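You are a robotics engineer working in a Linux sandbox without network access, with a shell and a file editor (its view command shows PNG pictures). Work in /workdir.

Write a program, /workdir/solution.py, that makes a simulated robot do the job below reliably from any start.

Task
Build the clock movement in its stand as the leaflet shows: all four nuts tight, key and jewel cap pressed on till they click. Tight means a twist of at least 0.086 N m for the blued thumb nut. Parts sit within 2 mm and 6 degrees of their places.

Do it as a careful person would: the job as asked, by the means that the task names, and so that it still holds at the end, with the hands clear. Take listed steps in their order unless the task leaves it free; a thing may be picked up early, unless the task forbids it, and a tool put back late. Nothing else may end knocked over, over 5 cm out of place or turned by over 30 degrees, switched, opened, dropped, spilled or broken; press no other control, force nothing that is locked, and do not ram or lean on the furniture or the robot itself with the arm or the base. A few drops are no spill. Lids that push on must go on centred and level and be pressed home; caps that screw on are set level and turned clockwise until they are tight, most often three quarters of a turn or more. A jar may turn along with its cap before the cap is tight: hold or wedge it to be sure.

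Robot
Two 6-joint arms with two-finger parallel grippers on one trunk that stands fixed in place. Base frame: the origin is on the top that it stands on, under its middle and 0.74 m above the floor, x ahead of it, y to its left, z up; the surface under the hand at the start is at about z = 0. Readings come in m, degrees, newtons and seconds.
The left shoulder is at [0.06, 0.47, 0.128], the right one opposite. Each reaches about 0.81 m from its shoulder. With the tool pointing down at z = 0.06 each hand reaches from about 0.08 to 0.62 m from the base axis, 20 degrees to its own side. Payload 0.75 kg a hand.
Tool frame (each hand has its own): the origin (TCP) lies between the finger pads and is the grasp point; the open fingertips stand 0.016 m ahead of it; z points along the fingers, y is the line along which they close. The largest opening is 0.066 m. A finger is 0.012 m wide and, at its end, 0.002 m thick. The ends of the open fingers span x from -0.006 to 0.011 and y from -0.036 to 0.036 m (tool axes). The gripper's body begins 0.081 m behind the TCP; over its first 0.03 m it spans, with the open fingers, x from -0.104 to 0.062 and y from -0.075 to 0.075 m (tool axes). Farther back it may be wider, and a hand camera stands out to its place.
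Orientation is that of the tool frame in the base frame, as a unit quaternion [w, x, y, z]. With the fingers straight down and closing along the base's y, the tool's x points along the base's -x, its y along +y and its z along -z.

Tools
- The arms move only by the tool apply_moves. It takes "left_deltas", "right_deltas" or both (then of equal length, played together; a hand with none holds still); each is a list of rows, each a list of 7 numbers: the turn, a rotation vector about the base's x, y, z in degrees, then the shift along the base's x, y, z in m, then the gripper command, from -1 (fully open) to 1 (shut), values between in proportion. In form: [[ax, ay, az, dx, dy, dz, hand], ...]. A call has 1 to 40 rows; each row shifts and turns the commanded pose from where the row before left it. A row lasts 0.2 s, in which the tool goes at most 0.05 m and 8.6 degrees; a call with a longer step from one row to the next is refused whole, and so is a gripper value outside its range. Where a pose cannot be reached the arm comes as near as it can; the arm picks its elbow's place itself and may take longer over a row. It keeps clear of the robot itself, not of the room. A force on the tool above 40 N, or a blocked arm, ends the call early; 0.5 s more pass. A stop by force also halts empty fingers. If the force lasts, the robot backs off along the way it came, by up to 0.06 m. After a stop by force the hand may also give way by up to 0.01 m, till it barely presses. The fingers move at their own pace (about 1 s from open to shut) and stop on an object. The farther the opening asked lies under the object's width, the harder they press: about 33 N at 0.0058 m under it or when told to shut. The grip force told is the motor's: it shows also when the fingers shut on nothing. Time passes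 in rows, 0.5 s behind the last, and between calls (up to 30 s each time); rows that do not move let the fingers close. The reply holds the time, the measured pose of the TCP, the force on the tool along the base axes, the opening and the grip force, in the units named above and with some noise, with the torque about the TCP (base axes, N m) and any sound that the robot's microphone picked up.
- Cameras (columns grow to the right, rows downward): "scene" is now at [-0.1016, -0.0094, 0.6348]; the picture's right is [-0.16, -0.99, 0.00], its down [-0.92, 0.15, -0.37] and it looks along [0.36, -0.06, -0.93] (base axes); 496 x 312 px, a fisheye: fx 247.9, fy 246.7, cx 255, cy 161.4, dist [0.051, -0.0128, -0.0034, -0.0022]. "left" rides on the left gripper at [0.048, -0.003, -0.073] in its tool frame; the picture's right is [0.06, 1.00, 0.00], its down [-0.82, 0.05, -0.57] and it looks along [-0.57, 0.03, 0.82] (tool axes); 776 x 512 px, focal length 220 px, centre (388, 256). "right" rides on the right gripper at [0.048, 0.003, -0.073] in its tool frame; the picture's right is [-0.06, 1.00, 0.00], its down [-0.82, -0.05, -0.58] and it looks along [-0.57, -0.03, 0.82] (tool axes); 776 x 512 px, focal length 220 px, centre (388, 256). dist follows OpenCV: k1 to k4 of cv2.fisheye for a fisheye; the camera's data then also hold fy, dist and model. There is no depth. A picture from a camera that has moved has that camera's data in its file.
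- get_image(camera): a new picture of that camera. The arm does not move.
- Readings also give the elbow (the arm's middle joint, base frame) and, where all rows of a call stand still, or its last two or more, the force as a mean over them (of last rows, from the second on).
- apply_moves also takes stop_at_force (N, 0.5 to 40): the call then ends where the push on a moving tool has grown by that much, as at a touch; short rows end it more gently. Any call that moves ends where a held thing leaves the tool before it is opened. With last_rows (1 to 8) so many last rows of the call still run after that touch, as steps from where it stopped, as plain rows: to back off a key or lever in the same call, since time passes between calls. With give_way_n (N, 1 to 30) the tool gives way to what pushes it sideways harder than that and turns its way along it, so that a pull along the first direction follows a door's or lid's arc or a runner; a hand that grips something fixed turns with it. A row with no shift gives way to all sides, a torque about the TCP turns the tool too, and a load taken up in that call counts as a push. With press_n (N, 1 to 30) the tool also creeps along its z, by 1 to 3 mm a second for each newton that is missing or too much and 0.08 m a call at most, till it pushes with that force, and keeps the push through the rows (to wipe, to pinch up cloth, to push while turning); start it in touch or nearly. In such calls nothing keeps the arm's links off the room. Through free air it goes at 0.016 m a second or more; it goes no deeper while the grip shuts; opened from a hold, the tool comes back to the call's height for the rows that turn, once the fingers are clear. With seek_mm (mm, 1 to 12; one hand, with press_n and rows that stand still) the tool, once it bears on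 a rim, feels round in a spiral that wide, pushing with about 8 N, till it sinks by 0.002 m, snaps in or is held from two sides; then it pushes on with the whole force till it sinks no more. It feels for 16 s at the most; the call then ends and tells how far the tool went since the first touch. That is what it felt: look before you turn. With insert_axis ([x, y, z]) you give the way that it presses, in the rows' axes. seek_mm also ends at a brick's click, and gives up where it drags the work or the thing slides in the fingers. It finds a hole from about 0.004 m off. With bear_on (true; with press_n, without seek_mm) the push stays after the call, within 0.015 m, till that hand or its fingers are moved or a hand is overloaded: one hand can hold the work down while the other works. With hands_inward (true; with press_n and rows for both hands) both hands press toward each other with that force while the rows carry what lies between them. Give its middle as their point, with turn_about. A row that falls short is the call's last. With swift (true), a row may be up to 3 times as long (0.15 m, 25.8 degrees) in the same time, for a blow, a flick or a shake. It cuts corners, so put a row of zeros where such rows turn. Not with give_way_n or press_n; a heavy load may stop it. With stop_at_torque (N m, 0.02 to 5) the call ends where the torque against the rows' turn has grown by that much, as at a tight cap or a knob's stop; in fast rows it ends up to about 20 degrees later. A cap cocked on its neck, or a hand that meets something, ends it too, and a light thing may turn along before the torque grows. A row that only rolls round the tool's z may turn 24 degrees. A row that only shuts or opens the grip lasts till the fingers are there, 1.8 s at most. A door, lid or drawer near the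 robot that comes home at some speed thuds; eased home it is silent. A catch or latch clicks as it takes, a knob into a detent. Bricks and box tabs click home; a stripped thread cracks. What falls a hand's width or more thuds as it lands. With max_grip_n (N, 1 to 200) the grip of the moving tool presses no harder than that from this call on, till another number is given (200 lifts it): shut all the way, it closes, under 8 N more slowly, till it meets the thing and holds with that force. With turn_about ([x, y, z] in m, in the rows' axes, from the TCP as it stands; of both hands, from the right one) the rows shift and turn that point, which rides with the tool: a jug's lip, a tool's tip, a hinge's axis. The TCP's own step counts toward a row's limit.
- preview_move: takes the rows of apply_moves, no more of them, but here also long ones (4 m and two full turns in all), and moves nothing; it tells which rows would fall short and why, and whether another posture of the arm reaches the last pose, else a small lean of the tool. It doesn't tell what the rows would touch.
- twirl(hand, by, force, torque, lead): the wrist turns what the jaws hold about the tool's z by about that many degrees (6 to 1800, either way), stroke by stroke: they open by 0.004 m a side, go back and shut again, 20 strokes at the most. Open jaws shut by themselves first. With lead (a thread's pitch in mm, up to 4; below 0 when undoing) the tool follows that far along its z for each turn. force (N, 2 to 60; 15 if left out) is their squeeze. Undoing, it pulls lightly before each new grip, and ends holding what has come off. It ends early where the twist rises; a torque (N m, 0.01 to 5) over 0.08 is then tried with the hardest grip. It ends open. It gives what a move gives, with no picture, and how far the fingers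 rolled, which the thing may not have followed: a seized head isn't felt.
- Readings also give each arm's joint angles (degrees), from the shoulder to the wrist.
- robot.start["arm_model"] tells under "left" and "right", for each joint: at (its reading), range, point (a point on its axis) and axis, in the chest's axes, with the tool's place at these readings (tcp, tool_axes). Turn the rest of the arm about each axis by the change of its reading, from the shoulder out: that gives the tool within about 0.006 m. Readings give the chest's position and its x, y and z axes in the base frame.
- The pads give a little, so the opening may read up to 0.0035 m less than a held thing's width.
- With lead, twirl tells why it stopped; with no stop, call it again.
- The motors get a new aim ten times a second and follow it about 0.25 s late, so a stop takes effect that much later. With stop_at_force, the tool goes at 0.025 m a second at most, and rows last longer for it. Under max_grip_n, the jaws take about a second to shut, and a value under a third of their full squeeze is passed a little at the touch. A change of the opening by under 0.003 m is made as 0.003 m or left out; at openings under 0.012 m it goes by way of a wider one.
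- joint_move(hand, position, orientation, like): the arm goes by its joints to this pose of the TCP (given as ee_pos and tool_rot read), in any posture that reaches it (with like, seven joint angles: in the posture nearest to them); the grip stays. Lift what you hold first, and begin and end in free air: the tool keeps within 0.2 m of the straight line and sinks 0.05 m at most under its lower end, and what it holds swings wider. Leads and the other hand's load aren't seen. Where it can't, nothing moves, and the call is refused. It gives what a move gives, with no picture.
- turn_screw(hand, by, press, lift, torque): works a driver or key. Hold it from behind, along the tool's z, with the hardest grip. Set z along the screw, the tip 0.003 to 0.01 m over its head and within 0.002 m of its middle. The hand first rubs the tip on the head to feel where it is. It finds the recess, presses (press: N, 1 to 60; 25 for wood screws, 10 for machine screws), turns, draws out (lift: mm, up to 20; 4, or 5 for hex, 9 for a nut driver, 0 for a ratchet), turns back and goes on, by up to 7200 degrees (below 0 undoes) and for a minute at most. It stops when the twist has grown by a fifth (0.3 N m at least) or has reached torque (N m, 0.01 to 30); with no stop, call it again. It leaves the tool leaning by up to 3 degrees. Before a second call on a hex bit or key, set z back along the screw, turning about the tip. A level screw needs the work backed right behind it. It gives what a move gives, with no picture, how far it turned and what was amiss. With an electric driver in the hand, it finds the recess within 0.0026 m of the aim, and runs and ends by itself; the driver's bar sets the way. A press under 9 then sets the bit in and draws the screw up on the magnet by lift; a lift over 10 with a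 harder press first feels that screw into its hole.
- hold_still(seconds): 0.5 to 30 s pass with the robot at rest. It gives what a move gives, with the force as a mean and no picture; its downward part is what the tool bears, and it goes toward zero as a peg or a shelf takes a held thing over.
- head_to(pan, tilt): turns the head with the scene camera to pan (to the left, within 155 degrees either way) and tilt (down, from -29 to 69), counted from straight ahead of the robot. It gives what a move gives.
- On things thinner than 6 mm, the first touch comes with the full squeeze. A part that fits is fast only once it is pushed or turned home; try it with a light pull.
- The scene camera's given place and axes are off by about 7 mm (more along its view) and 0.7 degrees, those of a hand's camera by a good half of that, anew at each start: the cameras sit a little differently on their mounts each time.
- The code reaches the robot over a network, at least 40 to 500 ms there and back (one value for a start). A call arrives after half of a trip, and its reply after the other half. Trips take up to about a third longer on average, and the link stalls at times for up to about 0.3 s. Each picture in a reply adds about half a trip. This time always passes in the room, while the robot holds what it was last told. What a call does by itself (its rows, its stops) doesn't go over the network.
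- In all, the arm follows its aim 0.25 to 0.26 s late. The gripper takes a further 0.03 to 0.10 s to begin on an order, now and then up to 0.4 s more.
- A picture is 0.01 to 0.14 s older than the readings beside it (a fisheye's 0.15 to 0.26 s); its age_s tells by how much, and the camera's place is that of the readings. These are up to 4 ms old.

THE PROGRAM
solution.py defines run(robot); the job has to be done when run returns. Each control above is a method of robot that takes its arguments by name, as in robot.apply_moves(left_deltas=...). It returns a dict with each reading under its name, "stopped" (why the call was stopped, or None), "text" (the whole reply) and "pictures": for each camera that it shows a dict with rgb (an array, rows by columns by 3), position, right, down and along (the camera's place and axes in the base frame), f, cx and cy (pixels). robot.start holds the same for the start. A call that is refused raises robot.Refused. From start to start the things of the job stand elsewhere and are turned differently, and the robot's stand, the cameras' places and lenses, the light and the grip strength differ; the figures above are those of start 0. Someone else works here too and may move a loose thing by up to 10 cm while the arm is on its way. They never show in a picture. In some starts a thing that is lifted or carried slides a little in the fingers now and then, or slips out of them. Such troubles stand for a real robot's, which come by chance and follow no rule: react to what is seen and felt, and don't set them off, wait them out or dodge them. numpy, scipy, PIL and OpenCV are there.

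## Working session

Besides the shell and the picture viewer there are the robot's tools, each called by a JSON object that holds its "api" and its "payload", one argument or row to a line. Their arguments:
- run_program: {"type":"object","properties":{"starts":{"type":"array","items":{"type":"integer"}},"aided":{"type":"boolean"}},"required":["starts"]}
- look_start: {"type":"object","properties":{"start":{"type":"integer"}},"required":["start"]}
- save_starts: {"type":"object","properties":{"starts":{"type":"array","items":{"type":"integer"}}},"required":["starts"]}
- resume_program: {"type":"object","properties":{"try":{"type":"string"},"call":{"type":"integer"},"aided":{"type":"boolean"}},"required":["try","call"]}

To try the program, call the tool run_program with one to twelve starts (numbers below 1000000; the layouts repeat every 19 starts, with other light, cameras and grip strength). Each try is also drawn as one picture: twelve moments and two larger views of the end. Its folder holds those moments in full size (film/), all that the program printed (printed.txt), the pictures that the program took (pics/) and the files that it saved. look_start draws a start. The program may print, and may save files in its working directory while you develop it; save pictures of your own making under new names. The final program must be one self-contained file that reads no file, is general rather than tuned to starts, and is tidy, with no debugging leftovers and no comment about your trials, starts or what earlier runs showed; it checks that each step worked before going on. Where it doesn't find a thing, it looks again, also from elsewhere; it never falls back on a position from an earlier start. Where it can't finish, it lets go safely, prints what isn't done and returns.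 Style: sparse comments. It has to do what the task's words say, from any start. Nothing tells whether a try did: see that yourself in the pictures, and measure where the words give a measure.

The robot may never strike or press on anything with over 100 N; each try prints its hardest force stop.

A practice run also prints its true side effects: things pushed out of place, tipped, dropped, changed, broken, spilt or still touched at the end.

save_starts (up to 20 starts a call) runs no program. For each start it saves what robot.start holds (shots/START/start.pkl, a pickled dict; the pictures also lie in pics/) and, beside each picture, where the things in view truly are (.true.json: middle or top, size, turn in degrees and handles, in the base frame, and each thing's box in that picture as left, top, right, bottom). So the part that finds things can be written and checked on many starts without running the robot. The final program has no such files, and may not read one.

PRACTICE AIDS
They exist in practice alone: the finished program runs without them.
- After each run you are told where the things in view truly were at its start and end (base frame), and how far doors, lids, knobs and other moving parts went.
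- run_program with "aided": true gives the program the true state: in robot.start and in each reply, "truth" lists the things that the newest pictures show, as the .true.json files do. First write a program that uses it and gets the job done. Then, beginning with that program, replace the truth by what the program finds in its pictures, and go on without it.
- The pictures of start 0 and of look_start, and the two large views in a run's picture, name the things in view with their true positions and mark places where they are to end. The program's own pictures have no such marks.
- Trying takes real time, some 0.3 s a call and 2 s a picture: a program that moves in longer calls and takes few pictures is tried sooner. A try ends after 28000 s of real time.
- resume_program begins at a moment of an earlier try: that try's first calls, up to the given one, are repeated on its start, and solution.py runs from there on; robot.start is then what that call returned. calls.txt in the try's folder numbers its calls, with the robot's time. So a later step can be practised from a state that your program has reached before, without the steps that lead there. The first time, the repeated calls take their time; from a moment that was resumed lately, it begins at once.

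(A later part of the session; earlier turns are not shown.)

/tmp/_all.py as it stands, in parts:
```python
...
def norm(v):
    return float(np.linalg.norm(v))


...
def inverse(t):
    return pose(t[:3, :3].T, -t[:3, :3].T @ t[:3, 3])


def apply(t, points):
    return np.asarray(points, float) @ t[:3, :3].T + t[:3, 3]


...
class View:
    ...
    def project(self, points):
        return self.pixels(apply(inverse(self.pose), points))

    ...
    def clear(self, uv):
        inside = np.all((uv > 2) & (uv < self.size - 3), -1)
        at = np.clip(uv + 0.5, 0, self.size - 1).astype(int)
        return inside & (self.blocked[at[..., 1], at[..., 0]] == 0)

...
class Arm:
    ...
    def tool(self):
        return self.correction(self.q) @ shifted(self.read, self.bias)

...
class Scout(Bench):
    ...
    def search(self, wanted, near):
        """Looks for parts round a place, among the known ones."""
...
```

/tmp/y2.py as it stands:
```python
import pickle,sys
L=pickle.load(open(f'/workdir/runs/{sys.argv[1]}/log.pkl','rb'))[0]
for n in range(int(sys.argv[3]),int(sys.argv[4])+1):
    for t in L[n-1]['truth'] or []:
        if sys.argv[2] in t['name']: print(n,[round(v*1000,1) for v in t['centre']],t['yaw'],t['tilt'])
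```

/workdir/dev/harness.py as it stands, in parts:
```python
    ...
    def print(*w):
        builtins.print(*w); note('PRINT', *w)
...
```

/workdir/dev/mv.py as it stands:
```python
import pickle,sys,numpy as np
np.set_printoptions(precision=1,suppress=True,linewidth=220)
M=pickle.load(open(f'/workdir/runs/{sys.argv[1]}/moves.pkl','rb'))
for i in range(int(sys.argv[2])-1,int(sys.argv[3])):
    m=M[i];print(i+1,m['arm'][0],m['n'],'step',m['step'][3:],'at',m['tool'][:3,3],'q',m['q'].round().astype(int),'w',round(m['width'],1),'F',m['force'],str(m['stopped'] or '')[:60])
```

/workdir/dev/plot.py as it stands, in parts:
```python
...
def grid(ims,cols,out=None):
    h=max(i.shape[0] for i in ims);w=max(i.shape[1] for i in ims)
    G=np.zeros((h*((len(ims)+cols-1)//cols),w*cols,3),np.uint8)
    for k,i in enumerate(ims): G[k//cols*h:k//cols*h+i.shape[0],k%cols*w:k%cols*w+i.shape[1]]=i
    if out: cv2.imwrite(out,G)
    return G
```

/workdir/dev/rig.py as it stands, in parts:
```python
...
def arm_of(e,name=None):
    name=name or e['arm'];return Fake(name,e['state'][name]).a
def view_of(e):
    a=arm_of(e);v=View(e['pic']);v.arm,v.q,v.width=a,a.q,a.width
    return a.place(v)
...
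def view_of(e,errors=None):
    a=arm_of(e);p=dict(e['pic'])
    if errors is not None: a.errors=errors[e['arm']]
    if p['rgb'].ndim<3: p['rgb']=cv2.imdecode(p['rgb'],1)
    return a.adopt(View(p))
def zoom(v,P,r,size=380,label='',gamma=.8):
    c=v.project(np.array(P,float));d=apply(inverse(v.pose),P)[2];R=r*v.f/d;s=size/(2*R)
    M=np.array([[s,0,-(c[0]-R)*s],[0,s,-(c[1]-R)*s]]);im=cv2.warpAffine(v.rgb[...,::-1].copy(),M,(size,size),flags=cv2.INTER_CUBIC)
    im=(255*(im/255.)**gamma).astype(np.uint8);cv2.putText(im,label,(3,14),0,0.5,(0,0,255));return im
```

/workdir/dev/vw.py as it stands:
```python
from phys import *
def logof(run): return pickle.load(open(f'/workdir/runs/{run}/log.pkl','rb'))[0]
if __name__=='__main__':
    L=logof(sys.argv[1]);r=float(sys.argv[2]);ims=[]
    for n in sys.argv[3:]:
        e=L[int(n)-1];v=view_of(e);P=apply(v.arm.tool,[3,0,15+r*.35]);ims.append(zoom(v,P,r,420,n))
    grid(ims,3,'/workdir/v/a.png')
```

```bash
cd /workdir/runs; sed -n '/CHAOS drop thumb\|thumb nut at/,/balance wheel at/p' 034_start1/notes.txt | grep -v "peck\|lower\|sight\|follow" | sed -E 's/np.float64//g; s/array//g' | cut -c1-150 | awk '/stroke/{s++; next} {if (s) printf "(%d strokes)\n", s; s=0; print}' | head -60
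```

```text
[809s 211p 1077m] thumb nut at [ 353. -172.   14.] tilt 0 right 75 20 cost 0.6 direct
[812s 212p 1081m] PRINT Trying again: the thumb nut is not where it was.
[824s 218p 1096m] identify 8 1 [] -> []
[825s 218p 1096m] thumb nut at [  75. -258.    7.] tilt 0 right 75 10 cost 0.7 direct
[830s 220p 1105m]    reach [ 0.5 -0.   0.1 -0.2  0.3  0.1] -0.1
[831s 220p 1107m]    STOPPED right stopped in row 7 (right hand): the held thing left the tool; the commanded pose is now the [  75. -261.   66.] [-0.
[832s 221p 1108m] PRINT Trying again: the thumb nut is not in the fingers.
[844s 227p 1123m] identify 2 1 [] -> []
[844s 227p 1123m] thumb nut at [367.  28.   5.] tilt 0 left 195 10 cost 1.0 direct
[851s 229p 1134m]    reach [-0.1  0.1  0.  -0.1  0.7  1.1] 0.1
[876s 233p 1169m]    inspect 0.73 0.83 [-0.2 -0.2  0.  -0.2 -0.2  5.3] [0.73 0.73 0.29]
(8 strokes)
[995s 234p 1311m]    twists [ 0.    0.13  0.13  0.1   0.1   0.07 -0.02  0.04  0.02  0.02  0.1   0.1   0.09  0.09  0.1 ] 17.7 17.7
(1 strokes)
[1021s 234p 1338m]    twists [0.   0.14 0.12 0.18 0.15 0.16 0.13 0.12 0.04 0.04 0.11 0.16 0.18 0.12 0.16] 17.7 17.7
[1023s 235p 1342m]    inspect 0.69 0.83 [ 0.6  0.4 -0.1  0.  -0.2  0.6] [0.69 0.68 0.53]
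[1024s 235p 1342m] thumb nut at [ 396. -246.   14.] tilt 0 right 75 20 cost 1.4 direct
[1030s 237p 1352m]    reach [ 0.2 -0.2  0.   0.6  0.3  0.3] -2.0
[1062s 241p 1385m]    inspect 0.78 0.82 [-0.2 -0.5  0.1 -0.  -0.2  4.6] [0.78 0.78 0.29]
(8 strokes)
[1203s 242p 1505m]    twists [0.   0.13 0.17 0.15 0.08 0.03 0.07 0.03 0.06 0.13 0.21 0.15 0.11 0.24 0.22] 18.0 17.7
[1205s 243p 1509m]    inspect 0.75 0.83 [ 0.7  0.3 -0.   0.1 -0.2  0.5] [0.75 0.74 0.16]
[1205s 243p 1509m] thumb nut at [ 104. -261.    4.] tilt 0 right 105 10 cost 0.0 direct
[1211s 245p 1520m]    reach [-0.3 -0.  -0.3  0.2 -0.7 -0.3] 0.2
[1236s 249p 1551m]    inspect 0.51 0.81 [ 0.2 -0.1 -0.   0.1 -0.3 -2.2] [0.51 0.33 0.22]
(16 strokes)
[1519s 251p 1910m]    inspect 0.68 0.83 [-0.1 -0.9  0.  -0.4  0.1 -2.8] [0.68 0.27 0.13]
(10 strokes)
[1728s 252p 2147m]    twists [ 0.    0.02  0.03  0.   -0.03  0.01  0.    0.    0.    0.01  0.04 -0.01 -0.03 -0.03 -0.05] 18.0 18.0
(6 strokes)
[1857s 253p 2299m]    inspect 0.62 0.83 [-0.5 -0.6  0.1 -0.1  0.2 -1.9] [0.62 0.33 0.18]
(3 strokes)
[1943s 254p 2398m]    twists [ 0.    0.04  0.04  0.01  0.03  0.01  0.06  0.03  0.08  0.01  0.03 -0.03 -0.02  0.    0.02] 17.7 17.7
(13 strokes)
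[2204s 255p 2688m]    inspect 0.63 0.83 [-0.5  0.2 -0.1  0.1  0.3 -2.5] [0.63 0.33 0.13]
(12 strokes)
[2492s 256p 2976m]    twists [ 0.    0.02  0.04 -0.03 -0.01 -0.05  0.01  0.01 -0.01  0.01  0.01  0.02 -0.02  0.02 -0.03] 17.7 17.7
(4 strokes)
[2580s 257p 3074m]    inspect 0.61 0.83 [ 0.1 -0.9  0.1 -0.5 -0.  -2.5] [0.61 0.26 0.19]
(16 strokes)
[2880s 259p 3411m]    inspect 0.71 0.83 [-0.5 -0.1  0.  -0.   0.3 -2.9] [0.71 0.3  0.2 ]
(16 strokes)
[3149s 261p 3742m]    inspect 0.64 0.83 [-0.1 -0.3  0.1 -0.1  0.2 -2.6] [0.64 0.32 0.19]
(10 strokes)
[3302s 262p 3993m]    twists [ 0.   -0.02 -0.03  0.01  0.01 -0.03 -0.02  0.01  0.    0.   -0.01 -0.03  0.   -0.03  0.  ] 17.7 17.7
(2 strokes)
[3347s 262p 4056m]    twists [ 0.    0.03  0.    0.01 -0.04  0.02  0.01 -0.02  0.04 -0.02 -0.01  0.01 -0.03  0.02 -0.02] 18.0 18.0
(4 strokes)
[3413s 262p 4162m] thumb nut at [ 391. -331.   14.] tilt 0 right 75 10 cost 0.1 direct
[3418s 264p 4175m]    reach [ 0.   0.1 -0.1 -0.1 -0.2  0.8] -1.8
[3446s 268p 4203m]    inspect 0.8 0.84 [ 0.4  0.  -0.   0.  -0.2  4.8] [0.8  0.8  0.33]
(3 strokes)
[3499s 269p 4276m]    STOPPED right stopped in row 4 (right hand): the held thing left the tool; the commanded pose is now the [335. -21.  92.] [-4.  
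(1 strokes)
[3532s 269p 4309m]    twists [0.   0.   0.04 0.02 0.03 0.06 0.05 0.04 0.06 0.07 0.04 0.01 0.   0.05 0.02] 17.7 17.7
(4 strokes)
[3644s 269p 4373m]    twists [ 0.    0.02  0.02  0.02  0.04 -0.01  0.02  0.02  0.05  0.06  0.01  0.05  0.02  0.04  0.02] 17.7 17.7
(1 strokes)
[3716s 269p 4408m]    twists [ 0.   -0.02 -0.01  0.01 -0.04  0.01  0.06  0.03  0.07  0.06  0.03  0.03  0.05  0.05  0.04] 17.7 17.7
(1 strokes)
```

```bash
cd /workdir; sed -n '/4203m/,/balance wheel at/p' runs/034_start1/notes.txt | grep "stroke\|inspect\|twists" | cut -c1-130 | head -24; python dev/mv.py 034_start1 4269 4279 | cut -c1-120; python dev/vw.py 034_start1 22 244 245 246 236 237 238
```

```text
[3446s 268p 4203m]    inspect 0.8 0.84 [ 0.4  0.  -0.   0.  -0.2  4.8] [0.8  0.8  0.33]
[3461s 269p 4226m]    stroke 280 [-0.3 -0.1  0.5] 18.0 0.02 None
[3474s 269p 4243m]    stroke 280 [-0.6  0.4 -2.2] 17.4 0.01 None
[3489s 269p 4260m]    stroke 280 [-1.2  0.1 -2.4] 17.7 0.01 None
[3499s 269p 4276m]    stroke 0 [10.6 -5.8  0.5] 0.0 0.02 stopped in row 4 (right hand): the held thing left the tool; the commande
[3532s 269p 4309m]    twists [0.   0.   0.04 0.02 0.03 0.06 0.05 0.04 0.06 0.07 0.04 0.01 0.   0.05 0.02] 17.7 17.7
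[3544s 269p 4315m]    stroke 280 [ 0.1  0.2 -0.1] 17.7 0.05 None
[3564s 269p 4324m]    stroke 280 [-0.2  1.4  0.5] 17.7 -0.02 None
[3581s 269p 4333m]    stroke 280 [0.1 1.8 1.7] 17.7 0.01 None
[3598s 269p 4344m]    stroke 100 [-2.7  0.1  4.5] 17.7 0.02 None
[3644s 269p 4373m]    twists [ 0.    0.02  0.02  0.02  0.04 -0.01  0.02  0.02  0.05  0.06  0.01  0.05  0.02  0.04  0.02] 17.7 17.7
[3667s 269p 4389m]    stroke 220 [-0.3  1.6 -2. ] 17.7 0.0 None
[3716s 269p 4408m]    twists [ 0.   -0.02 -0.01  0.01 -0.04  0.01  0.06  0.03  0.07  0.06  0.03  0.03  0.05  0.05  0.04] 17.7 17.7
[3732s 269p 4426m]    stroke 100 [-2.3 -0.3  0.1] 17.7 0.18 None
[3776s 269p 4455m]    twists [ 0.   -0.03  0.    0.05  0.05  0.13  0.07  0.09  0.1   0.13  0.05  0.04  0.09  0.01] 16.1 17.7
[3783s 269p 4467m]    stroke 0 [ 1.5 -0.8 -1.6] 17.7 0.16 None
[3822s 269p 4487m]    twists [ 0.    0.15  0.1   0.07 -0.02  0.05  0.05  0.06  0.12  0.12  0.12  0.01  0.03  0.03] 16.400000000000
[3830s 269p 4500m]    stroke 0 [-0.1  0.5 -2.3] 18.0 0.19 None
[3868s 269p 4528m]    twists [ 0.    0.09  0.13  0.1   0.08  0.08 -0.03  0.07  0.11  0.1   0.16  0.11  0.05  0.01  0.01] 16.7 17.7
[3874s 270p 4535m]    inspect 0.78 0.83 [-0.5  0.2 -0.  -0.   0.1  0.3] [0.78 0.77 0.17]
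[3878s 272p 4538m]    inspect 0.19 0.33 [-0.8  1.2 91.9  0.   0.2  0.1] [0.19]
4269 r 2 step [ 0.4 -0.   2. ] at [322.9 -16.8  89.7] q [  60   37   61    0   82 -140] w 29.5 F [-4.9 -7.5 -2.6] 
4270 r 2 step [0.9 0.9 1.7] at [323.4 -16.   93.2] q [  60   37   60    0   83 -140] w 29.5 F [-5.7 -8.8 -5. ] 
4271 r 2 step [ 0.6  0.5 -1.4] at [323.8 -15.6  94.2] q [  60   37   60    0   83 -140] w 29.5 F [-6.3 -8.8 -3. ] 
4272 r 2 step [ 0.3  0.2 -2.3] at [323.9 -15.3  94.3] q [  60   37   60    0   83 -140] w 29.5 F [-5.3 -9.5 -1.1] 
4273 r 2 step [ 0.3  0.  -2.4] at [326.  -15.2  94.1] q [  60   37   60    0   83 -140] w 29.5 F [-2.1 -3.2  0.7] 
4274 r 2 step [-1.  -0.  -2.2] at [326.8 -14.   93.9] q [  60   37   60    0   82 -140] w 29.5 F [2.4 2.6 3.7] 
4275 r 1 step [0. 0. 0.] at [327.2 -14.2  93.7] q [  60   37   60    0   82 -140] w 17.4 F [ 0.5 -0.2  3.7] 
4276 r 4 step [0. 0. 0.] at [335.  -21.1  92.1] q [ 59  37  60   0  82 -76] w 0.0 F [-4.  -6.8 -2.8] stopped in row 4 (r
4277 r 1 step [0. 0. 0.] at [334.7 -21.6  92.2] q [ 59  37  60   0  82 -76] w 30.1 F [-4.1 -6.2 -2.5] 
4278 r 2 step [-6.2  3.8 -0.5] at [329.6 -16.9  92.2] q [ 60  37  60   0  82 -76] w 30.1 F [1.7 3.2 1.3] 
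4279 r 2 step [-3.1  1.  -0.5] at [327.3 -14.7  92. ] q [ 60  37  60   0  82 -76] w 30.1 F [4.2 7.3 2.4] 
```

View /workdir/v/a.png

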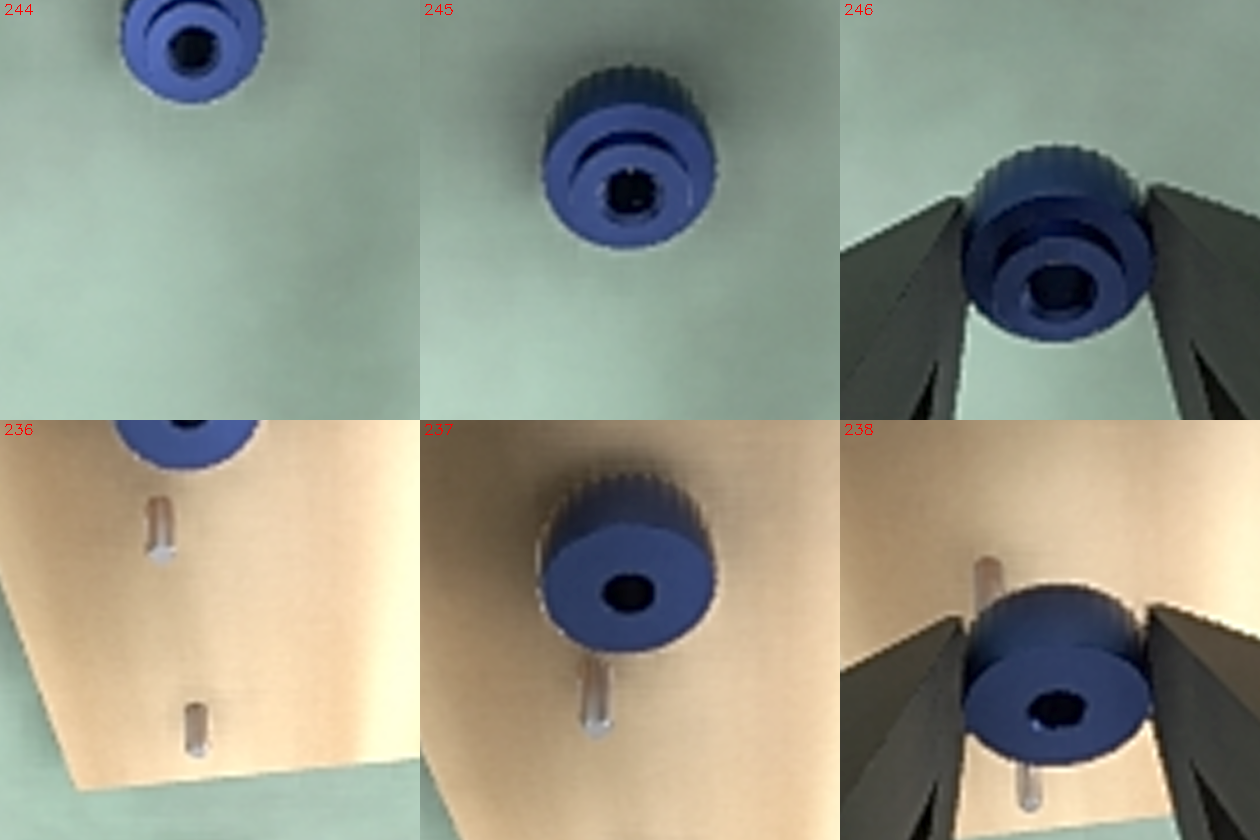

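```bash
cd /workdir/runs; cat > /workdir/dev/brief.sh <<'E'
#!/bin/bash
# brief.sh RUN from to
sed -n "/$2/,/$3/p" /workdir/runs/$1/notes.txt | grep -v "peck\|lower\|stroke\|twists\|press\|  sight\|  follow\|square" | sed -E 's/np.float64//g; s/array//g; s/\[([0-9]+)s /[/; s/ +/ /g; s/\. / /g; s/\.\]/]/g; s/PRINT Trying again/!/; s/\.,/,/g' | cut -c1-${4:-140}
E
chmod +x /workdir/dev/brief.sh; for s in 2 3 6 11; do echo == $s; grep -A60 CHAOS 034_start$s/notes.txt | grep "CHAOS\| at \[\|PRINT" | awk '/CHAOS/{k=$6;print;next} index($0,k)' | sed -E 's/np.float64//g; s/array//g; s/\[[0-9]+s ([0-9]+p) [0-9]+m\]/\1/; s/ +/ /g; s/\. / /g; s/\.\]/]/g; s/PRINT Trying again/!/; s/\.,/,/g' | grep -v "not in the fingers" | cut -c1-110; done
```

```text
== 2
74p CHAOS drop large wheel [436 323 62]
80p large wheel at [437 323 23] tilt 0 left 0 20 cost 0.9 direct
101p CHAOS drop escape wheel [289 207 91]
107p escape wheel at [290 207 28] tilt 0 left 285 20 cost 2.8 direct
148p CHAOS drop cross bridge [411 -36 114]
156p cross bridge at [387 -34 18] tilt 2 right 90 0 cost 1.3 direct
166p cross bridge at [386 -34 17] tilt 3 right 270 -10 cost 1.7 direct
168p !: the fingers did not get down beside the cross bridge.
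176p cross bridge at [386 -34 17] tilt 4 left 90 10 cost 1.8 direct
178p !: the fingers did not get down beside the cross bridge.
186p cross bridge at [381 -43 15] tilt 17 right 270 20 cost 2.6 direct
202p cross bridge at [380 -35 14] tilt 16 right 90 -22 cost 3.4 direct
251p CHAOS drop balance wheel [416 114 86]
257p balance wheel at [407 109 9] tilt 0 left 300 10 cost 1.2 direct
537p CHAOS drop winding key [474 107 99]
543p PRINT SKIPPED the winding key cannot be got at
== 3
63p CHAOS drop spring barrel [139 191 78]
69p spring barrel at [139 191 11] tilt 1 left 285 0 cost 0.8 direct
90p CHAOS drop small wheel [277 106 100]
101p small wheel at [278 106 21] tilt 0 left 315 20 cost 1.1 direct
124p CHAOS drop pillar [ 142 -106 60]
132p pillar at [ 448 -161 22] tilt 0 right 45 20 cost 0.8 direct
138p pillar at [361 -85 20] tilt 1 right 45 20 cost 1.7 direct
172p CHAOS drop thumb nut [ 195 -116 101]
178p thumb nut at [ 196 -112 7] tilt 0 left 285 20 cost 0.6 direct
186p thumb nut at [ 77 -141 7] tilt 0 left 270 20 cost 1.0 direct
287p CHAOS drop jewel cap [ 448 -253 118]
293p jewel cap at [ 448 -252 7] tilt 1 right 30 0 cost 0.5 direct
== 6
60p CHAOS drop spring barrel [136 75 108]
66p spring barrel at [137 74 10] tilt 0 left 285 0 cost 0.8 direct
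87p CHAOS drop small wheel [194 182 70]
93p small wheel at [194 181 19] tilt 0 left 330 20 cost 1.2 direct
116p CHAOS drop pillar [ 505 -215 111]
124p pillar at [ 400 -301 19] tilt 0 right 30 10 cost 0.9 direct
130p pillar at [ 314 -136 19] tilt 0 right 75 20 cost 1.7 direct
244p CHAOS drop thumb nut [ 469 -158 110]
250p thumb nut at [ 434 -212 5] tilt 0 right 30 10 cost 0.7 direct
258p thumb nut at [ 538 -291 3] tilt 0 right 15 20 cost 1.2 direct
261p !: the thumb nut has turned in the fingers.
263p thumb nut at [ 359 -363 6] tilt 0 right 285 32 cost 1.9 direct
315p CHAOS drop jewel cap [ 431 -164 110]
321p jewel cap at [ 431 -164 5] tilt 0 right 45 0 cost 0.5 direct
== 11
68p CHAOS drop large wheel [201 -1 62]
74p large wheel at [201 -1 19] tilt 0 right 75 10 cost 0.5 direct
95p CHAOS drop escape wheel [488 112 79]
186p escape wheel at [470 136 9] tilt 83 left 195 -35 cost 7.9 direct
228p CHAOS drop cross bridge [406 -37 86]
236p cross bridge at [398 -38 16] tilt 20 right 90 0 cost 1.2 direct
298p CHAOS drop balance wheel [176 201 80]
304p balance wheel at [175 202 5] tilt 0 left 30 32 cost 2.4 direct
336p CHAOS drop winding key [462 204 136]
344p winding key at [412 220 13] tilt 108 left 270 -62 cost 7.9 direct
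```

```bash
cd /workdir; dev/brief.sh 034_start1 "CHAOS drop pallet" "SKIPPED" 150 | grep -v "identify 1* 1\|\[\] -> \[\]" | head -24; echo; dev/brief.sh 034_start7 "CHAOS drop pallet" "SKIPPED" 170;  python dev/vw.py 034_start1 30 $(grep "pallet anchor at" runs/034_start1/notes.txt | sed -n '2,4p' | sed -E 's/.*s ([0-9]+)p.*/\1/' | awk '{print $1+2, $1+3}')
```

```text
[99p 387m] CHAOS drop pallet anchor [267 121 56]
[99p 389m] !: the pallet anchor is not in the fingers.
[101p 396m] inspect 0.47 0.15 [-0.4 0.1 15.1 0 0.1 41.9] [0.47 0.34 0.3 0.3 0.29 0.28]
[102p 397m] inspect 0.48 0.15 [-0.7 -0 13.7 -0 0.1 40.8] [0.48 0.39 0.33 0.29 0.28 0.27]
[104p 426m] reach [-0 0.2 0.2 -0.6 0.6 -0.4] -2.2
[104p 427m] !: the pallet anchor is not in the fingers.
[106p 433m] inspect 0.5 0.15 [ 0.2 -0 17.4 0 -0 45 ] [0.5 0.4 0.37 0.35 0.32 0.3 ]
[107p 434m] inspect 0.49 0.15 [ 0.3 0.1 17.8 0 -0 45 ] [0.49 0.4 0.37 0.36 0.3 0.29]
[109p 459m] reach [-0.6 0.1 -0.1 -0.4 -0.7 -0.4] 0.1
[109p 460m] !: the pallet anchor is not in the fingers.
[111p 467m] inspect 0.39 0.22 [-0.2 -0.1 58.3 -0 -0 55.1] [0.48 0.39 0.35 0.33 0.31 0.3 ]
[112p 468m] inspect 0.47 0.17 [-0.4 -0.2 14.7 -0 0.1 38.5] [0.47 0.43 0.35 0.34 0.3 0.29]
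[114p 481m] reach [-0.3 0.1 0.1 -0.2 0 0.9] -1.2
[114p 482m] !: the pallet anchor is not in the fingers.
[116p 488m] inspect 0.64 0.11 [-0.7 0.1 12.4 0 0.1 43.3] [0.64 0.42 0.4 0.34 0.28 0.25]
[117p 489m] inspect 0.63 0.12 [-0.7 -0.2 12.9 -0 0.1 43.2] [0.63 0.4 0.34 0.33 0.33 0.29]
[119p 509m] reach [-0 0 0.3 -0.2 -0 0.7] -0.9
[119p 510m] !: the pallet anchor is not in the fingers.
[121p 516m] inspect 0.63 0.11 [-0.7 0.2 12.3 0.1 0.1 45.1] [0.63 0.38 0.36 0.28 0.26 0.23]
[122p 517m] inspect 0.59 0.12 [-0.6 -0 12.5 0 0.1 44.8] [0.59 0.39 0.32 0.31 0.28 0.24]
[124p 546m] reach [-0.1 0.2 -0.1 -0.4 0.9 -0.4] 0.2
[124p 547m] !: the pallet anchor is not in the fingers.
[126p 554m] inspect 0.51 0.16 [-0.5 -0.1 14.3 -0 0.1 38.9] [0.51 0.47 0.39 0.36 0.31 0.29]
[127p 555m] inspect 0.45 0.17 [-0.5 -0.1 14.3 -0 0.1 38.9] [0.46 0.44 0.38 0.36 0.29 0.28]

[108p 410m] CHAOS drop pallet anchor [377 256 89]
[108p 412m] !: the pallet anchor is not in the fingers.
[114p 427m] identify 21 1 [] -> []
[114p 427m] pallet anchor at [378 255 18] tilt 0 left 315 20 cost 0.7 ('RELAY', ([133, -95, 0]), 0)
[116p 466m] reach [-0 0.2 -0 0.2 -0.3 -0.3] 0.4
[116p 467m] !: the pallet anchor is not in the fingers.
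[122p 482m] identify 15 0 [] -> []
[160p 560m] identify 50 12 [('pallet anchor', ([378, 274, 4]), 91, (0.38)), ('winding key', ([236, 56, 12]), 91, (0.34))] -> [('pallet anchor', ([375, 274, 1]), 91, (0.49
[162p 564m] identify 46 0 [('winding key', ([236, 57, 12]), 90, (0.34))] -> [('winding key', ([236, 57, 12]), 90, (0.44))]
[162p 564m] identify 50 0 [] -> []
[162p 564m] PRINT SKIPPED the pallet anchor cannot be got atTraceback (most recent call last):
  File "/workdir/dev/vw.py", line 7, in <module>
    grid(ims,3,'/workdir/v/a.png')
    ~~~~^^^^^^^^^^^^^^^^^^^^^^^^^^
  File "/workdir/dev/plot.py", line 23, in grid
    h=max(i.shape[0] for i in ims);w=max(i.shape[1] for i in ims)
ValueError: max() iterable argument is empty
```

View /workdir/v/a.png

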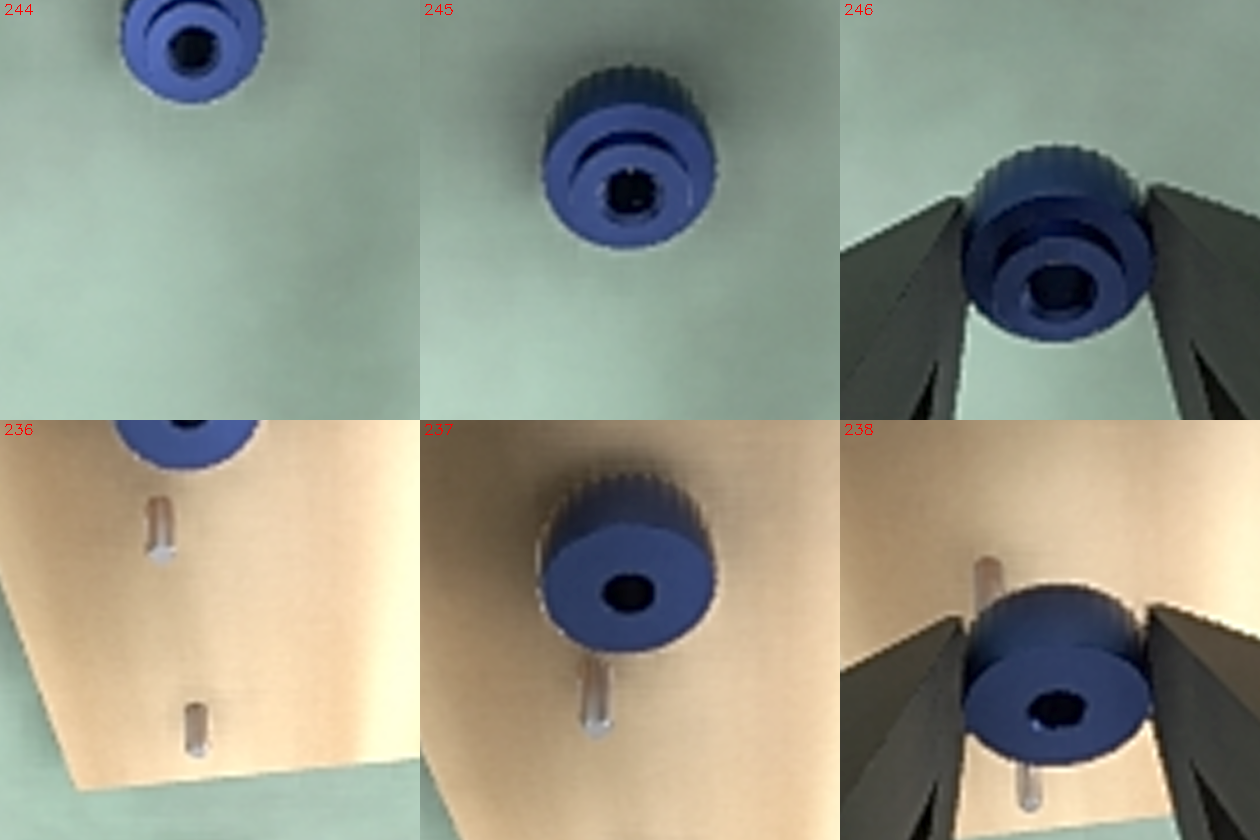

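```bash
cd /workdir; python dev/mv.py 034_start7 430 467 | cut -c1-112 | awk 'NR%3==1 || NR>34'; python /tmp/y2.py 034_start7 "pallet" 114 118; python - <<'E'
import sys;sys.path.insert(0,'/workdir/dev')
from vw import *
L=logof('034_start7');ims=[]
for n in (115,116): ims.append(zoom(view_of(L[n-1]),(378,255,18),45,400,str(n)))
for n in (117,118,157,158,159,160): 
    v=view_of(L[n-1])
    if v.clear(v.project(np.array([378,272,5.]))): ims.append(zoom(v,(378,272,5),40,400,str(n)))
grid(ims[:6],3,'/workdir/v/a.png')
E
```

```text
430 l 5 step [ -2.4   2.8 -33.2] at [378.2 259.2  63.2] q [ 24   6 118  27  45 -72] w 65.6 F [2.2 0.  4.3] 
433 l 4 step [ 0.1 -0.5 -5.4] at [378.1 256.9  57.2] q [ 24   6 119  27  44 -72] w 22.0 F [ 1.4 -0.8  4.1] 
436 l 3 step [-0.  -0.1 -2.1] at [376.8 258.3  50.4] q [ 24   7 119  27  43 -72] w 22.0 F [ 2.1 -0.6  5.3] 
439 l 2 step [ 0.9 -0.1  0. ] at [375.8 257.7  45.7] q [ 24   8 119  28  43 -73] w 22.0 F [-1.6 -0.3  3.6] 
442 l 2 step [ 0.8 -0.1  0. ] at [378.5 255.6  45.9] q [ 24   8 119  28  42 -74] w 22.0 F [-1.3  2.   3.3] 
445 l 2 step [-0.7  0.7  0. ] at [377.8 257.   45.4] q [ 24   8 119  28  42 -73] w 22.2 F [ 0.1 -1.   0.3] 
448 l 3 step [ 0.3 -0.4 -2.7] at [379.6 257.4  54.1] q [ 24   7 119  27  43 -72] w 22.0 F [ 2.4 -1.5 -1.9] 
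451 l 2 step [-1.   0.6  0. ] at [379.5 257.6  52.8] q [ 24   7 119  28  43 -72] w 22.0 F [ 1.5  1.1 -1.2] 
454 l 2 step [ 0.5 -0.6 -1.6] at [377.8 258.3  50.9] q [ 24   7 119  27  43 -72] w 22.0 F [-2.6  1.7  3.6] 
457 l 2 step [-0.3  0.6 -0.8] at [376.6 256.   48.6] q [ 24   7 119  28  43 -74] w 22.0 F [-2.4  0.4  0.9] 
460 l 2 step [ 3.  -2.   8.8] at [376.3 256.4  54.2] q [ 24   7 118  28  44 -73] w 22.0 F [ 1.3 -0.2 -6.7] 
463 l 3 step [-2.1  0.5 -3.5] at [377.7 257.7  51.5] q [ 24   7 119  28  43 -73] w 22.0 F [ 6.5 -2.6  1.7] 
464 l 2 step [-0.2 -0.  -1.7] at [378.2 257.2  51.5] q [ 24   7 119  28  42 -73] w 22.0 F [ 0.7 -0.6  1. ] 
465 l 2 step [-0.4  0.2 -1.7] at [377.3 257.9  50.2] q [ 24   7 119  28  43 -73] w 22.0 F [-3.5  0.8  0.7] 
466 l 2 step [ 0.  -0.1 -0.9] at [377.2 257.9  49.7] q [ 24   7 119  28  43 -73] w 22.0 F [-3.   2.4  1.4] 
467 l 1 step [0. 0. 0.] at [377.1 257.6  49.7] q [ 24   7 119  28  43 -73] w 0.0 F [-1.3  0.9  2.7] 
114 [379.0, 256.0, 19.0] -37.0 0
115 [379.0, 256.0, 19.0] -37.0 0
116 [379.0, 256.0, 19.0] -37.0 0
117 [378.0, 272.0, 8.0] 7.0 90
118 [378.0, 272.0, 8.0] 7.0 90
```

View /workdir/v/a.png

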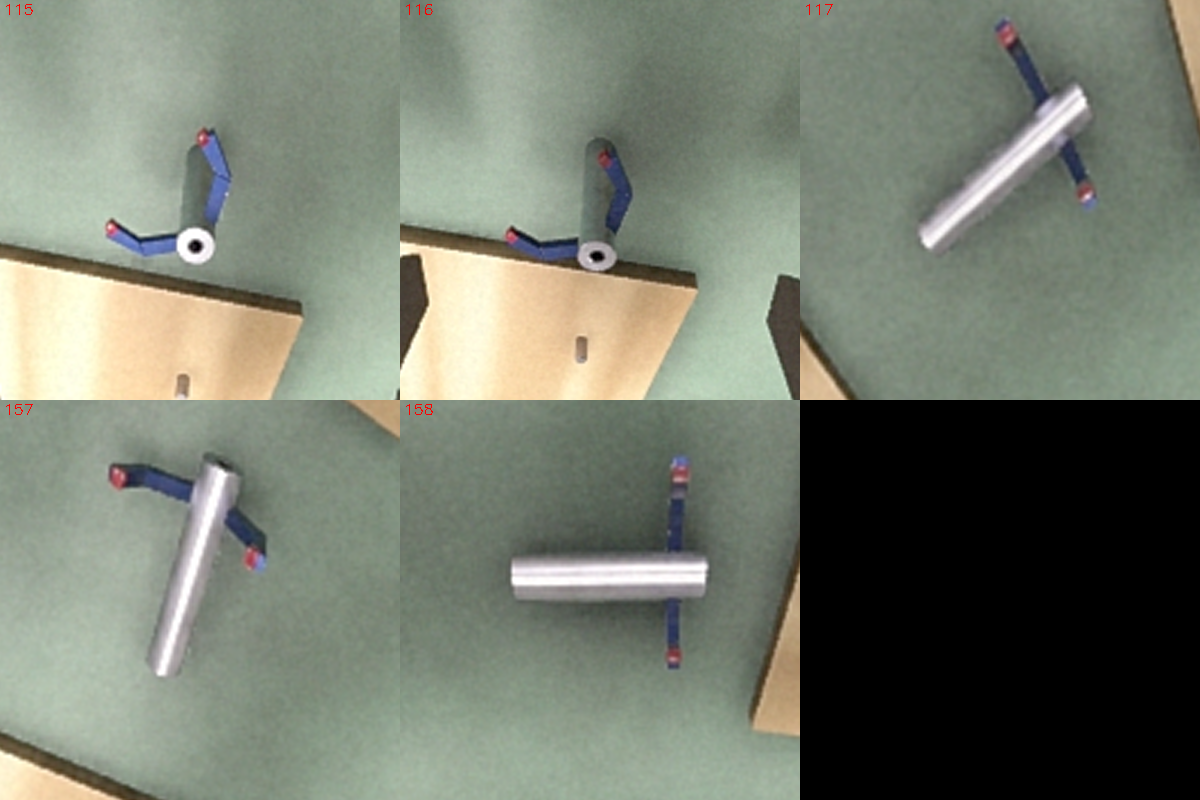

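```bash
cd /workdir; dev/brief.sh 034_start2 "ratchet wheel at" "SKIPPED" 190 | grep -v "\[\] -> \[\]" | head -20; dev/brief.sh 034_start2 "CHAOS drop wind" "SKIPPED" 190;  dev/brief.sh 034_start7 "CHAOS drop stra" "SKIPPED" 150 | head -8; python - <<'E'
import sys;sys.path.insert(0,'/workdir/dev')
from vw import *
ims=[]
for run,P,lo,hi,r in (('034_start2',(378,30,14),440,520,60),('034_start2',(514,50,5),537,543,60),('034_start7',(342,-67,21),200,330,70)):
    L=logof(run);c=[]
    for n in range(lo,min(hi,len(L))+1):
        e=L[n-1];a=arm_of(e);cam=a.tool@a.lens;q=apply(inverse(cam),P)
        if q[2]>50 and abs(q[0]/q[2])<.8 and -.95<q[1]/q[2]<-.2: c.append((norm(q),n))
    for _,n in sorted(c)[:2]: ims.append(zoom(view_of(L[n-1]),P,r,400,f'{run} {n}'))
grid(ims[::2]+ims[1::2],3,'/workdir/v/a.png')
E
```

```text
[263p 1685m] ratchet wheel at [474 228 8] tilt 0 left 45 0 cost 1.8 direct
[265p 1694m] reach [ 0.1 -0 -0 0.1 -0.4 -0.3] 0.3
[266p 1699m] STOPPED left stopped in row 17 (left hand): the held thing left the tool; the commanded pose is now the [299 51 137] [-5.2 8.1 -3.8]
[266p 1699m] !: the ratchet wheel is not in the fingers.
[268p 1705m] inspect 0.41 0.3 [ 1.1 0.1 -0.2 0.2 -0.7 -2.6] [0.41 0.24 0.21 0.19 0.14]
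[269p 1706m] inspect 0.31 0.3 [ 0.7 0.1 -0.1 0.2 -0.5 -2.4] [0.31 0.26 0.23 0.19 0.14]
[270p 1708m] inspect 0.16 0.74 [-0.4 0.4 0.2 0.2 0.2 1.6] [0.16 0.15 0.14 0.13 0.11]
[271p 1710m] inspect 0.23 0.74 [ 0.8 -0.3 -0.1 -0 -0.5 -3.4] [0.23 0.14 0.12 0.11 0.1 ]
[272p 1712m] inspect 0.18 0.77 [ 0.2 0.5 0 0.1 -0.2 19.1] [0.18 0.15 0.13 0.12 0.11]
[272p 1712m] !: the ratchet wheel is not on its pin.
[274p 1718m] inspect 0.26 0.3 [ 0.1 -0.4 -0.1 -0.2 -0 9.7] [0.26 0.24 0.22 0.2 0.14]
[275p 1720m] inspect 0.15 0.73 [-0.2 0.4 0.1 0.1 0.1 0.9] [0.15 0.13 0.12 0.09 0.09]
[276p 1722m] inspect 0.16 0.74 [-0.3 0.1 0.1 -0 0.1 0.8] [0.16 0.14 0.13 0.11 0.1 ]
[277p 1724m] inspect 0.18 0.78 [ 0.1 -0.1 -0 0.1 -0.1 19.6] [0.18 0.14 0.12 0.11 0.1 ]
[285p 1742m] identify 13 0 [('ratchet wheel', ([385, 43, 8]), 168, (0.48))] -> []
[321p 1816m] identify 39 2 [('ratchet wheel', ([384, 42, 8]), 165, (0.52))] -> []
[323p 1821m] identify 32 0 [('ratchet wheel', ([ 160, -418, 16]), 82, (0.38))] -> []
[325p 1826m] identify 31 0 [('ratchet wheel', ([384, 42, 7]), 165, (0.42))] -> []
[362p 1903m] identify 32 2 [('ratchet wheel', ([384, 42, 9]), 170, (0.36))] -> []
[400p 1981m] identify 33 1 [('winding key', ([474, 125, 9]), 98, (0.53)), ('ratchet wheel', ([384, 42, 8]), 169, (0.47))] -> [('winding key', ([474, 126, 10]), 106, (0.7)), ('ratchet wheel',
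[537p 2331m] CHAOS drop winding key [474 107 99]
[537p 2333m] !: the winding key is not in the fingers.
[543p 2349m] identify 13 1 [] -> []
[543p 2349m] PRINT SKIPPED the winding key cannot be got at
[195p 820m] CHAOS drop straight bridge [396 -74 98]
[195p 822m] !: the straight bridge is not in the fingers.
[203p 843m] identify 10 0 [('straight bridge', ([335, -62, 3]), 0, (0.23))] -> []
[205p 848m] identify 16 0 [('straight bridge', ([299, 23, 7]), 55, (0.61))] -> []
[207p 853m] identify 20 0 [('straight bridge', ([335, -61, 3]), 0, (0.29))] -> []
[244p 928m] identify 42 8 [('straight bridge', ([362, 310, 6]), 107, (0.31))] -> []
[246p 932m] identify 35 0 [('straight bridge', ([227, 109, 6]), 98, (0.33))] -> []
[248p 936m] identify 38 0 [('straight bridge', ([225, 172, 9]), 97, (0.22))] -> []
```

View /workdir/v/a.png

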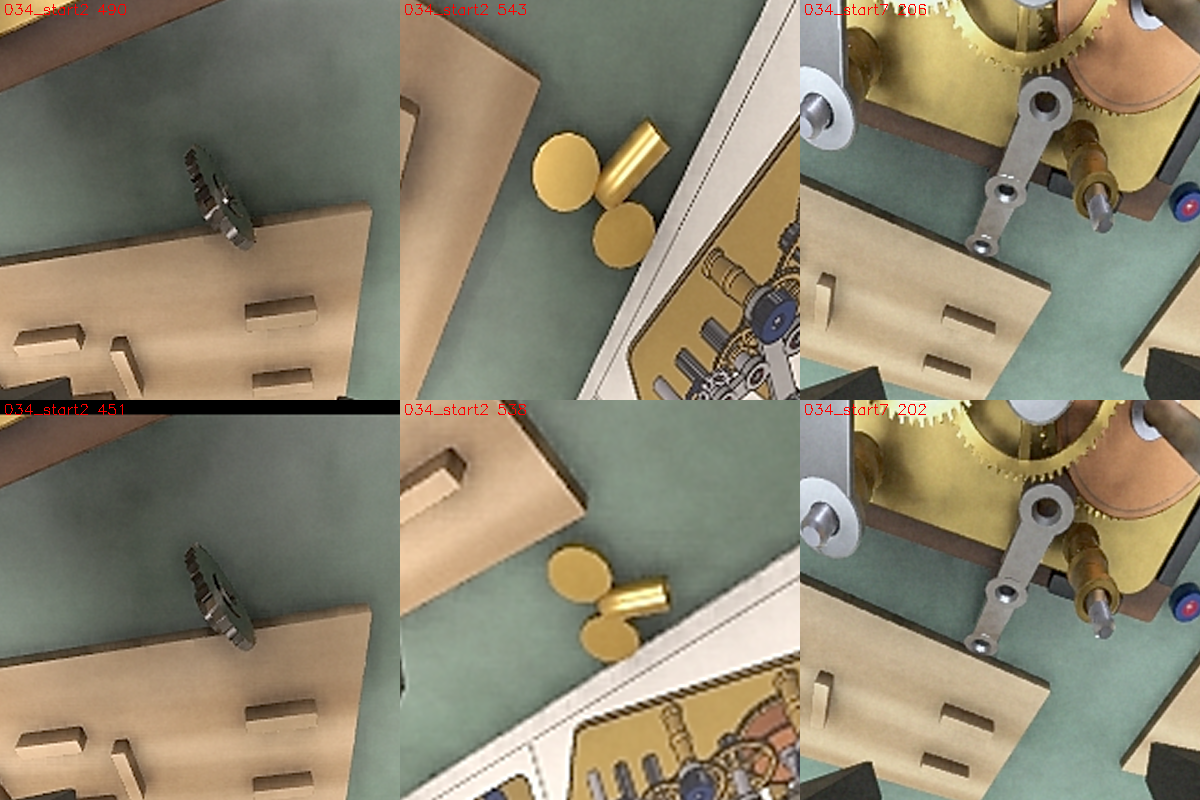

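```bash
cd /workdir; cat > dev/slips.py <<'E'
import sys,re,glob
for f in sorted(sum((glob.glob(f'/workdir/runs/{p}_start*/notes.txt') for p in sys.argv[1:]),[])):
    L=[re.sub(r'np.float64|array','',l.strip()) for l in open(f)]
    for i,l in enumerate(L):
        m=re.search(r'the (.*) is not in the fingers',l)
        if not m or 'CHAOS' in L[i-1]: continue
        k=m.group(1);prev=[x for x in L[:i] if k+' at [' in x]
        if not prev or 'inspect' in L[i-2]: continue
        nxt=[x for x in L[i+1:] if k+' at [' in x or 'SKIP' in x or 'Stopped' in x]
        sq=lambda s:re.sub(r' +',' ',s).replace('. ',' ').replace('.]',']')
        at=re.search(r'now the *(\[.*?\])',L[i-1]);p=lambda s:int(re.search(r' (\d+)p',s).group(1))
        print(f.split('/')[-2],k,sq(prev[-1].split(' at ')[1].split(' cost')[0]),'|',sq(at.group(1)) if at else L[i-1].split(']')[1].split()[0],'->',nxt and sq(nxt[0].split(' at ')[-1].split(' cost')[0])[:42],nxt and p(nxt[0])-p(l),'p')
E
python dev/slips.py 029 032 034 | cut -c1-170
```

```text
029_start1 escape wheel [376 -17 19] tilt 0 right 60 10 | follow -> [377 -19 19] tilt 0 right 120 0 11 p
029_start10 straight bridge [460 57 20] tilt 0 left 270 10 | reach -> [455 62 21] tilt 0 left 270 20 6 p
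029_start13 spring barrel [ 110 -111 11] tilt 1 right 105 0 | follow -> [746s 194p] PRINT Stopped: the spring barr 132 p
032_start0 ratchet wheel [357 173 14] tilt 0 left 0 0 | [357 176 67] -> [354 177 14] tilt 0 left 330 10 6 p
032_start0 winding key [231 342 6] tilt 90 left 90 -62 | [231 351 29] -> [231 342 6] tilt 90 left 90 -55 6 p
032_start18 winding key [151 -3 5] tilt 107 left 90 -80 | [149 -11 92] -> [137 -10 5] tilt 90 right 90 -62 6 p
032_start18 winding key [137 -10 5] tilt 90 right 90 -62 | [139 -8 55] -> [152 5 5] tilt 91 left 90 -62 8 p
032_start9 spring barrel [105 -23 10] tilt 0 right 120 10 | reach -> [ 57 -94 10] tilt 0 right 165 0 6 p
032_start9 escape wheel [204 264 19] tilt 1 left 270 32 | reach -> [211 256 9] tilt 76 left 210 -35 8 p
032_start9 escape wheel [211 256 9] tilt 76 left 210 -35 | reach -> [199 252 8] tilt 76 left 195 -22 8 p
034_start1 thumb nut [ 75 -258 7] tilt 0 right 75 10 | [ 75 -261 66] -> [367 28 5] tilt 0 left 195 10 6 p
034_start1 ratchet wheel [453 241 5] tilt 0 left 315 10 | [450 243 37] -> [452 239 5] tilt 0 left 15 -10 6 p
034_start1 ratchet wheel [452 239 5] tilt 0 left 300 20 | reach -> [456 225 5] tilt 0 left 30 -22 6 p
034_start11 straight bridge [432 38 21] tilt 0 left 270 10 | [419 37 174] -> [388 35 12] tilt 1 left 270 0 8 p
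034_start11 ratchet wheel [230 150 11] tilt 34 left 75 10 | [219 153 66] -> [234 154 13] tilt 1 left 300 0 6 p
034_start2 cross bridge [387 -34 18] tilt 2 right 90 0 | reach -> [386 -34 17] tilt 3 right 270 -10 8 p
034_start2 cross bridge [381 -43 15] tilt 17 right 270 20 | [362 -41 71] -> [380 -35 14] tilt 16 right 90 -22 13 p
034_start2 ratchet wheel [474 228 8] tilt 0 left 45 0 | [299 51 137] -> [383 42 12] tilt 19 left 45 10 134 p
034_start2 ratchet wheel [383 42 12] tilt 19 left 45 10 | reach -> [2484s 528p 2272m] PRINT SKIPPED the ratch 125 p
034_start3 balance wheel [259 277 14] tilt 1 left 0 20 | [291 120 197] -> [167 249 14] tilt 0 left 30 32 47 p
034_start7 pallet anchor [378 255 18] tilt 0 left 315 20 | reach -> [731s 162p 564m] PRINT SKIPPED the pallet  46 p
```

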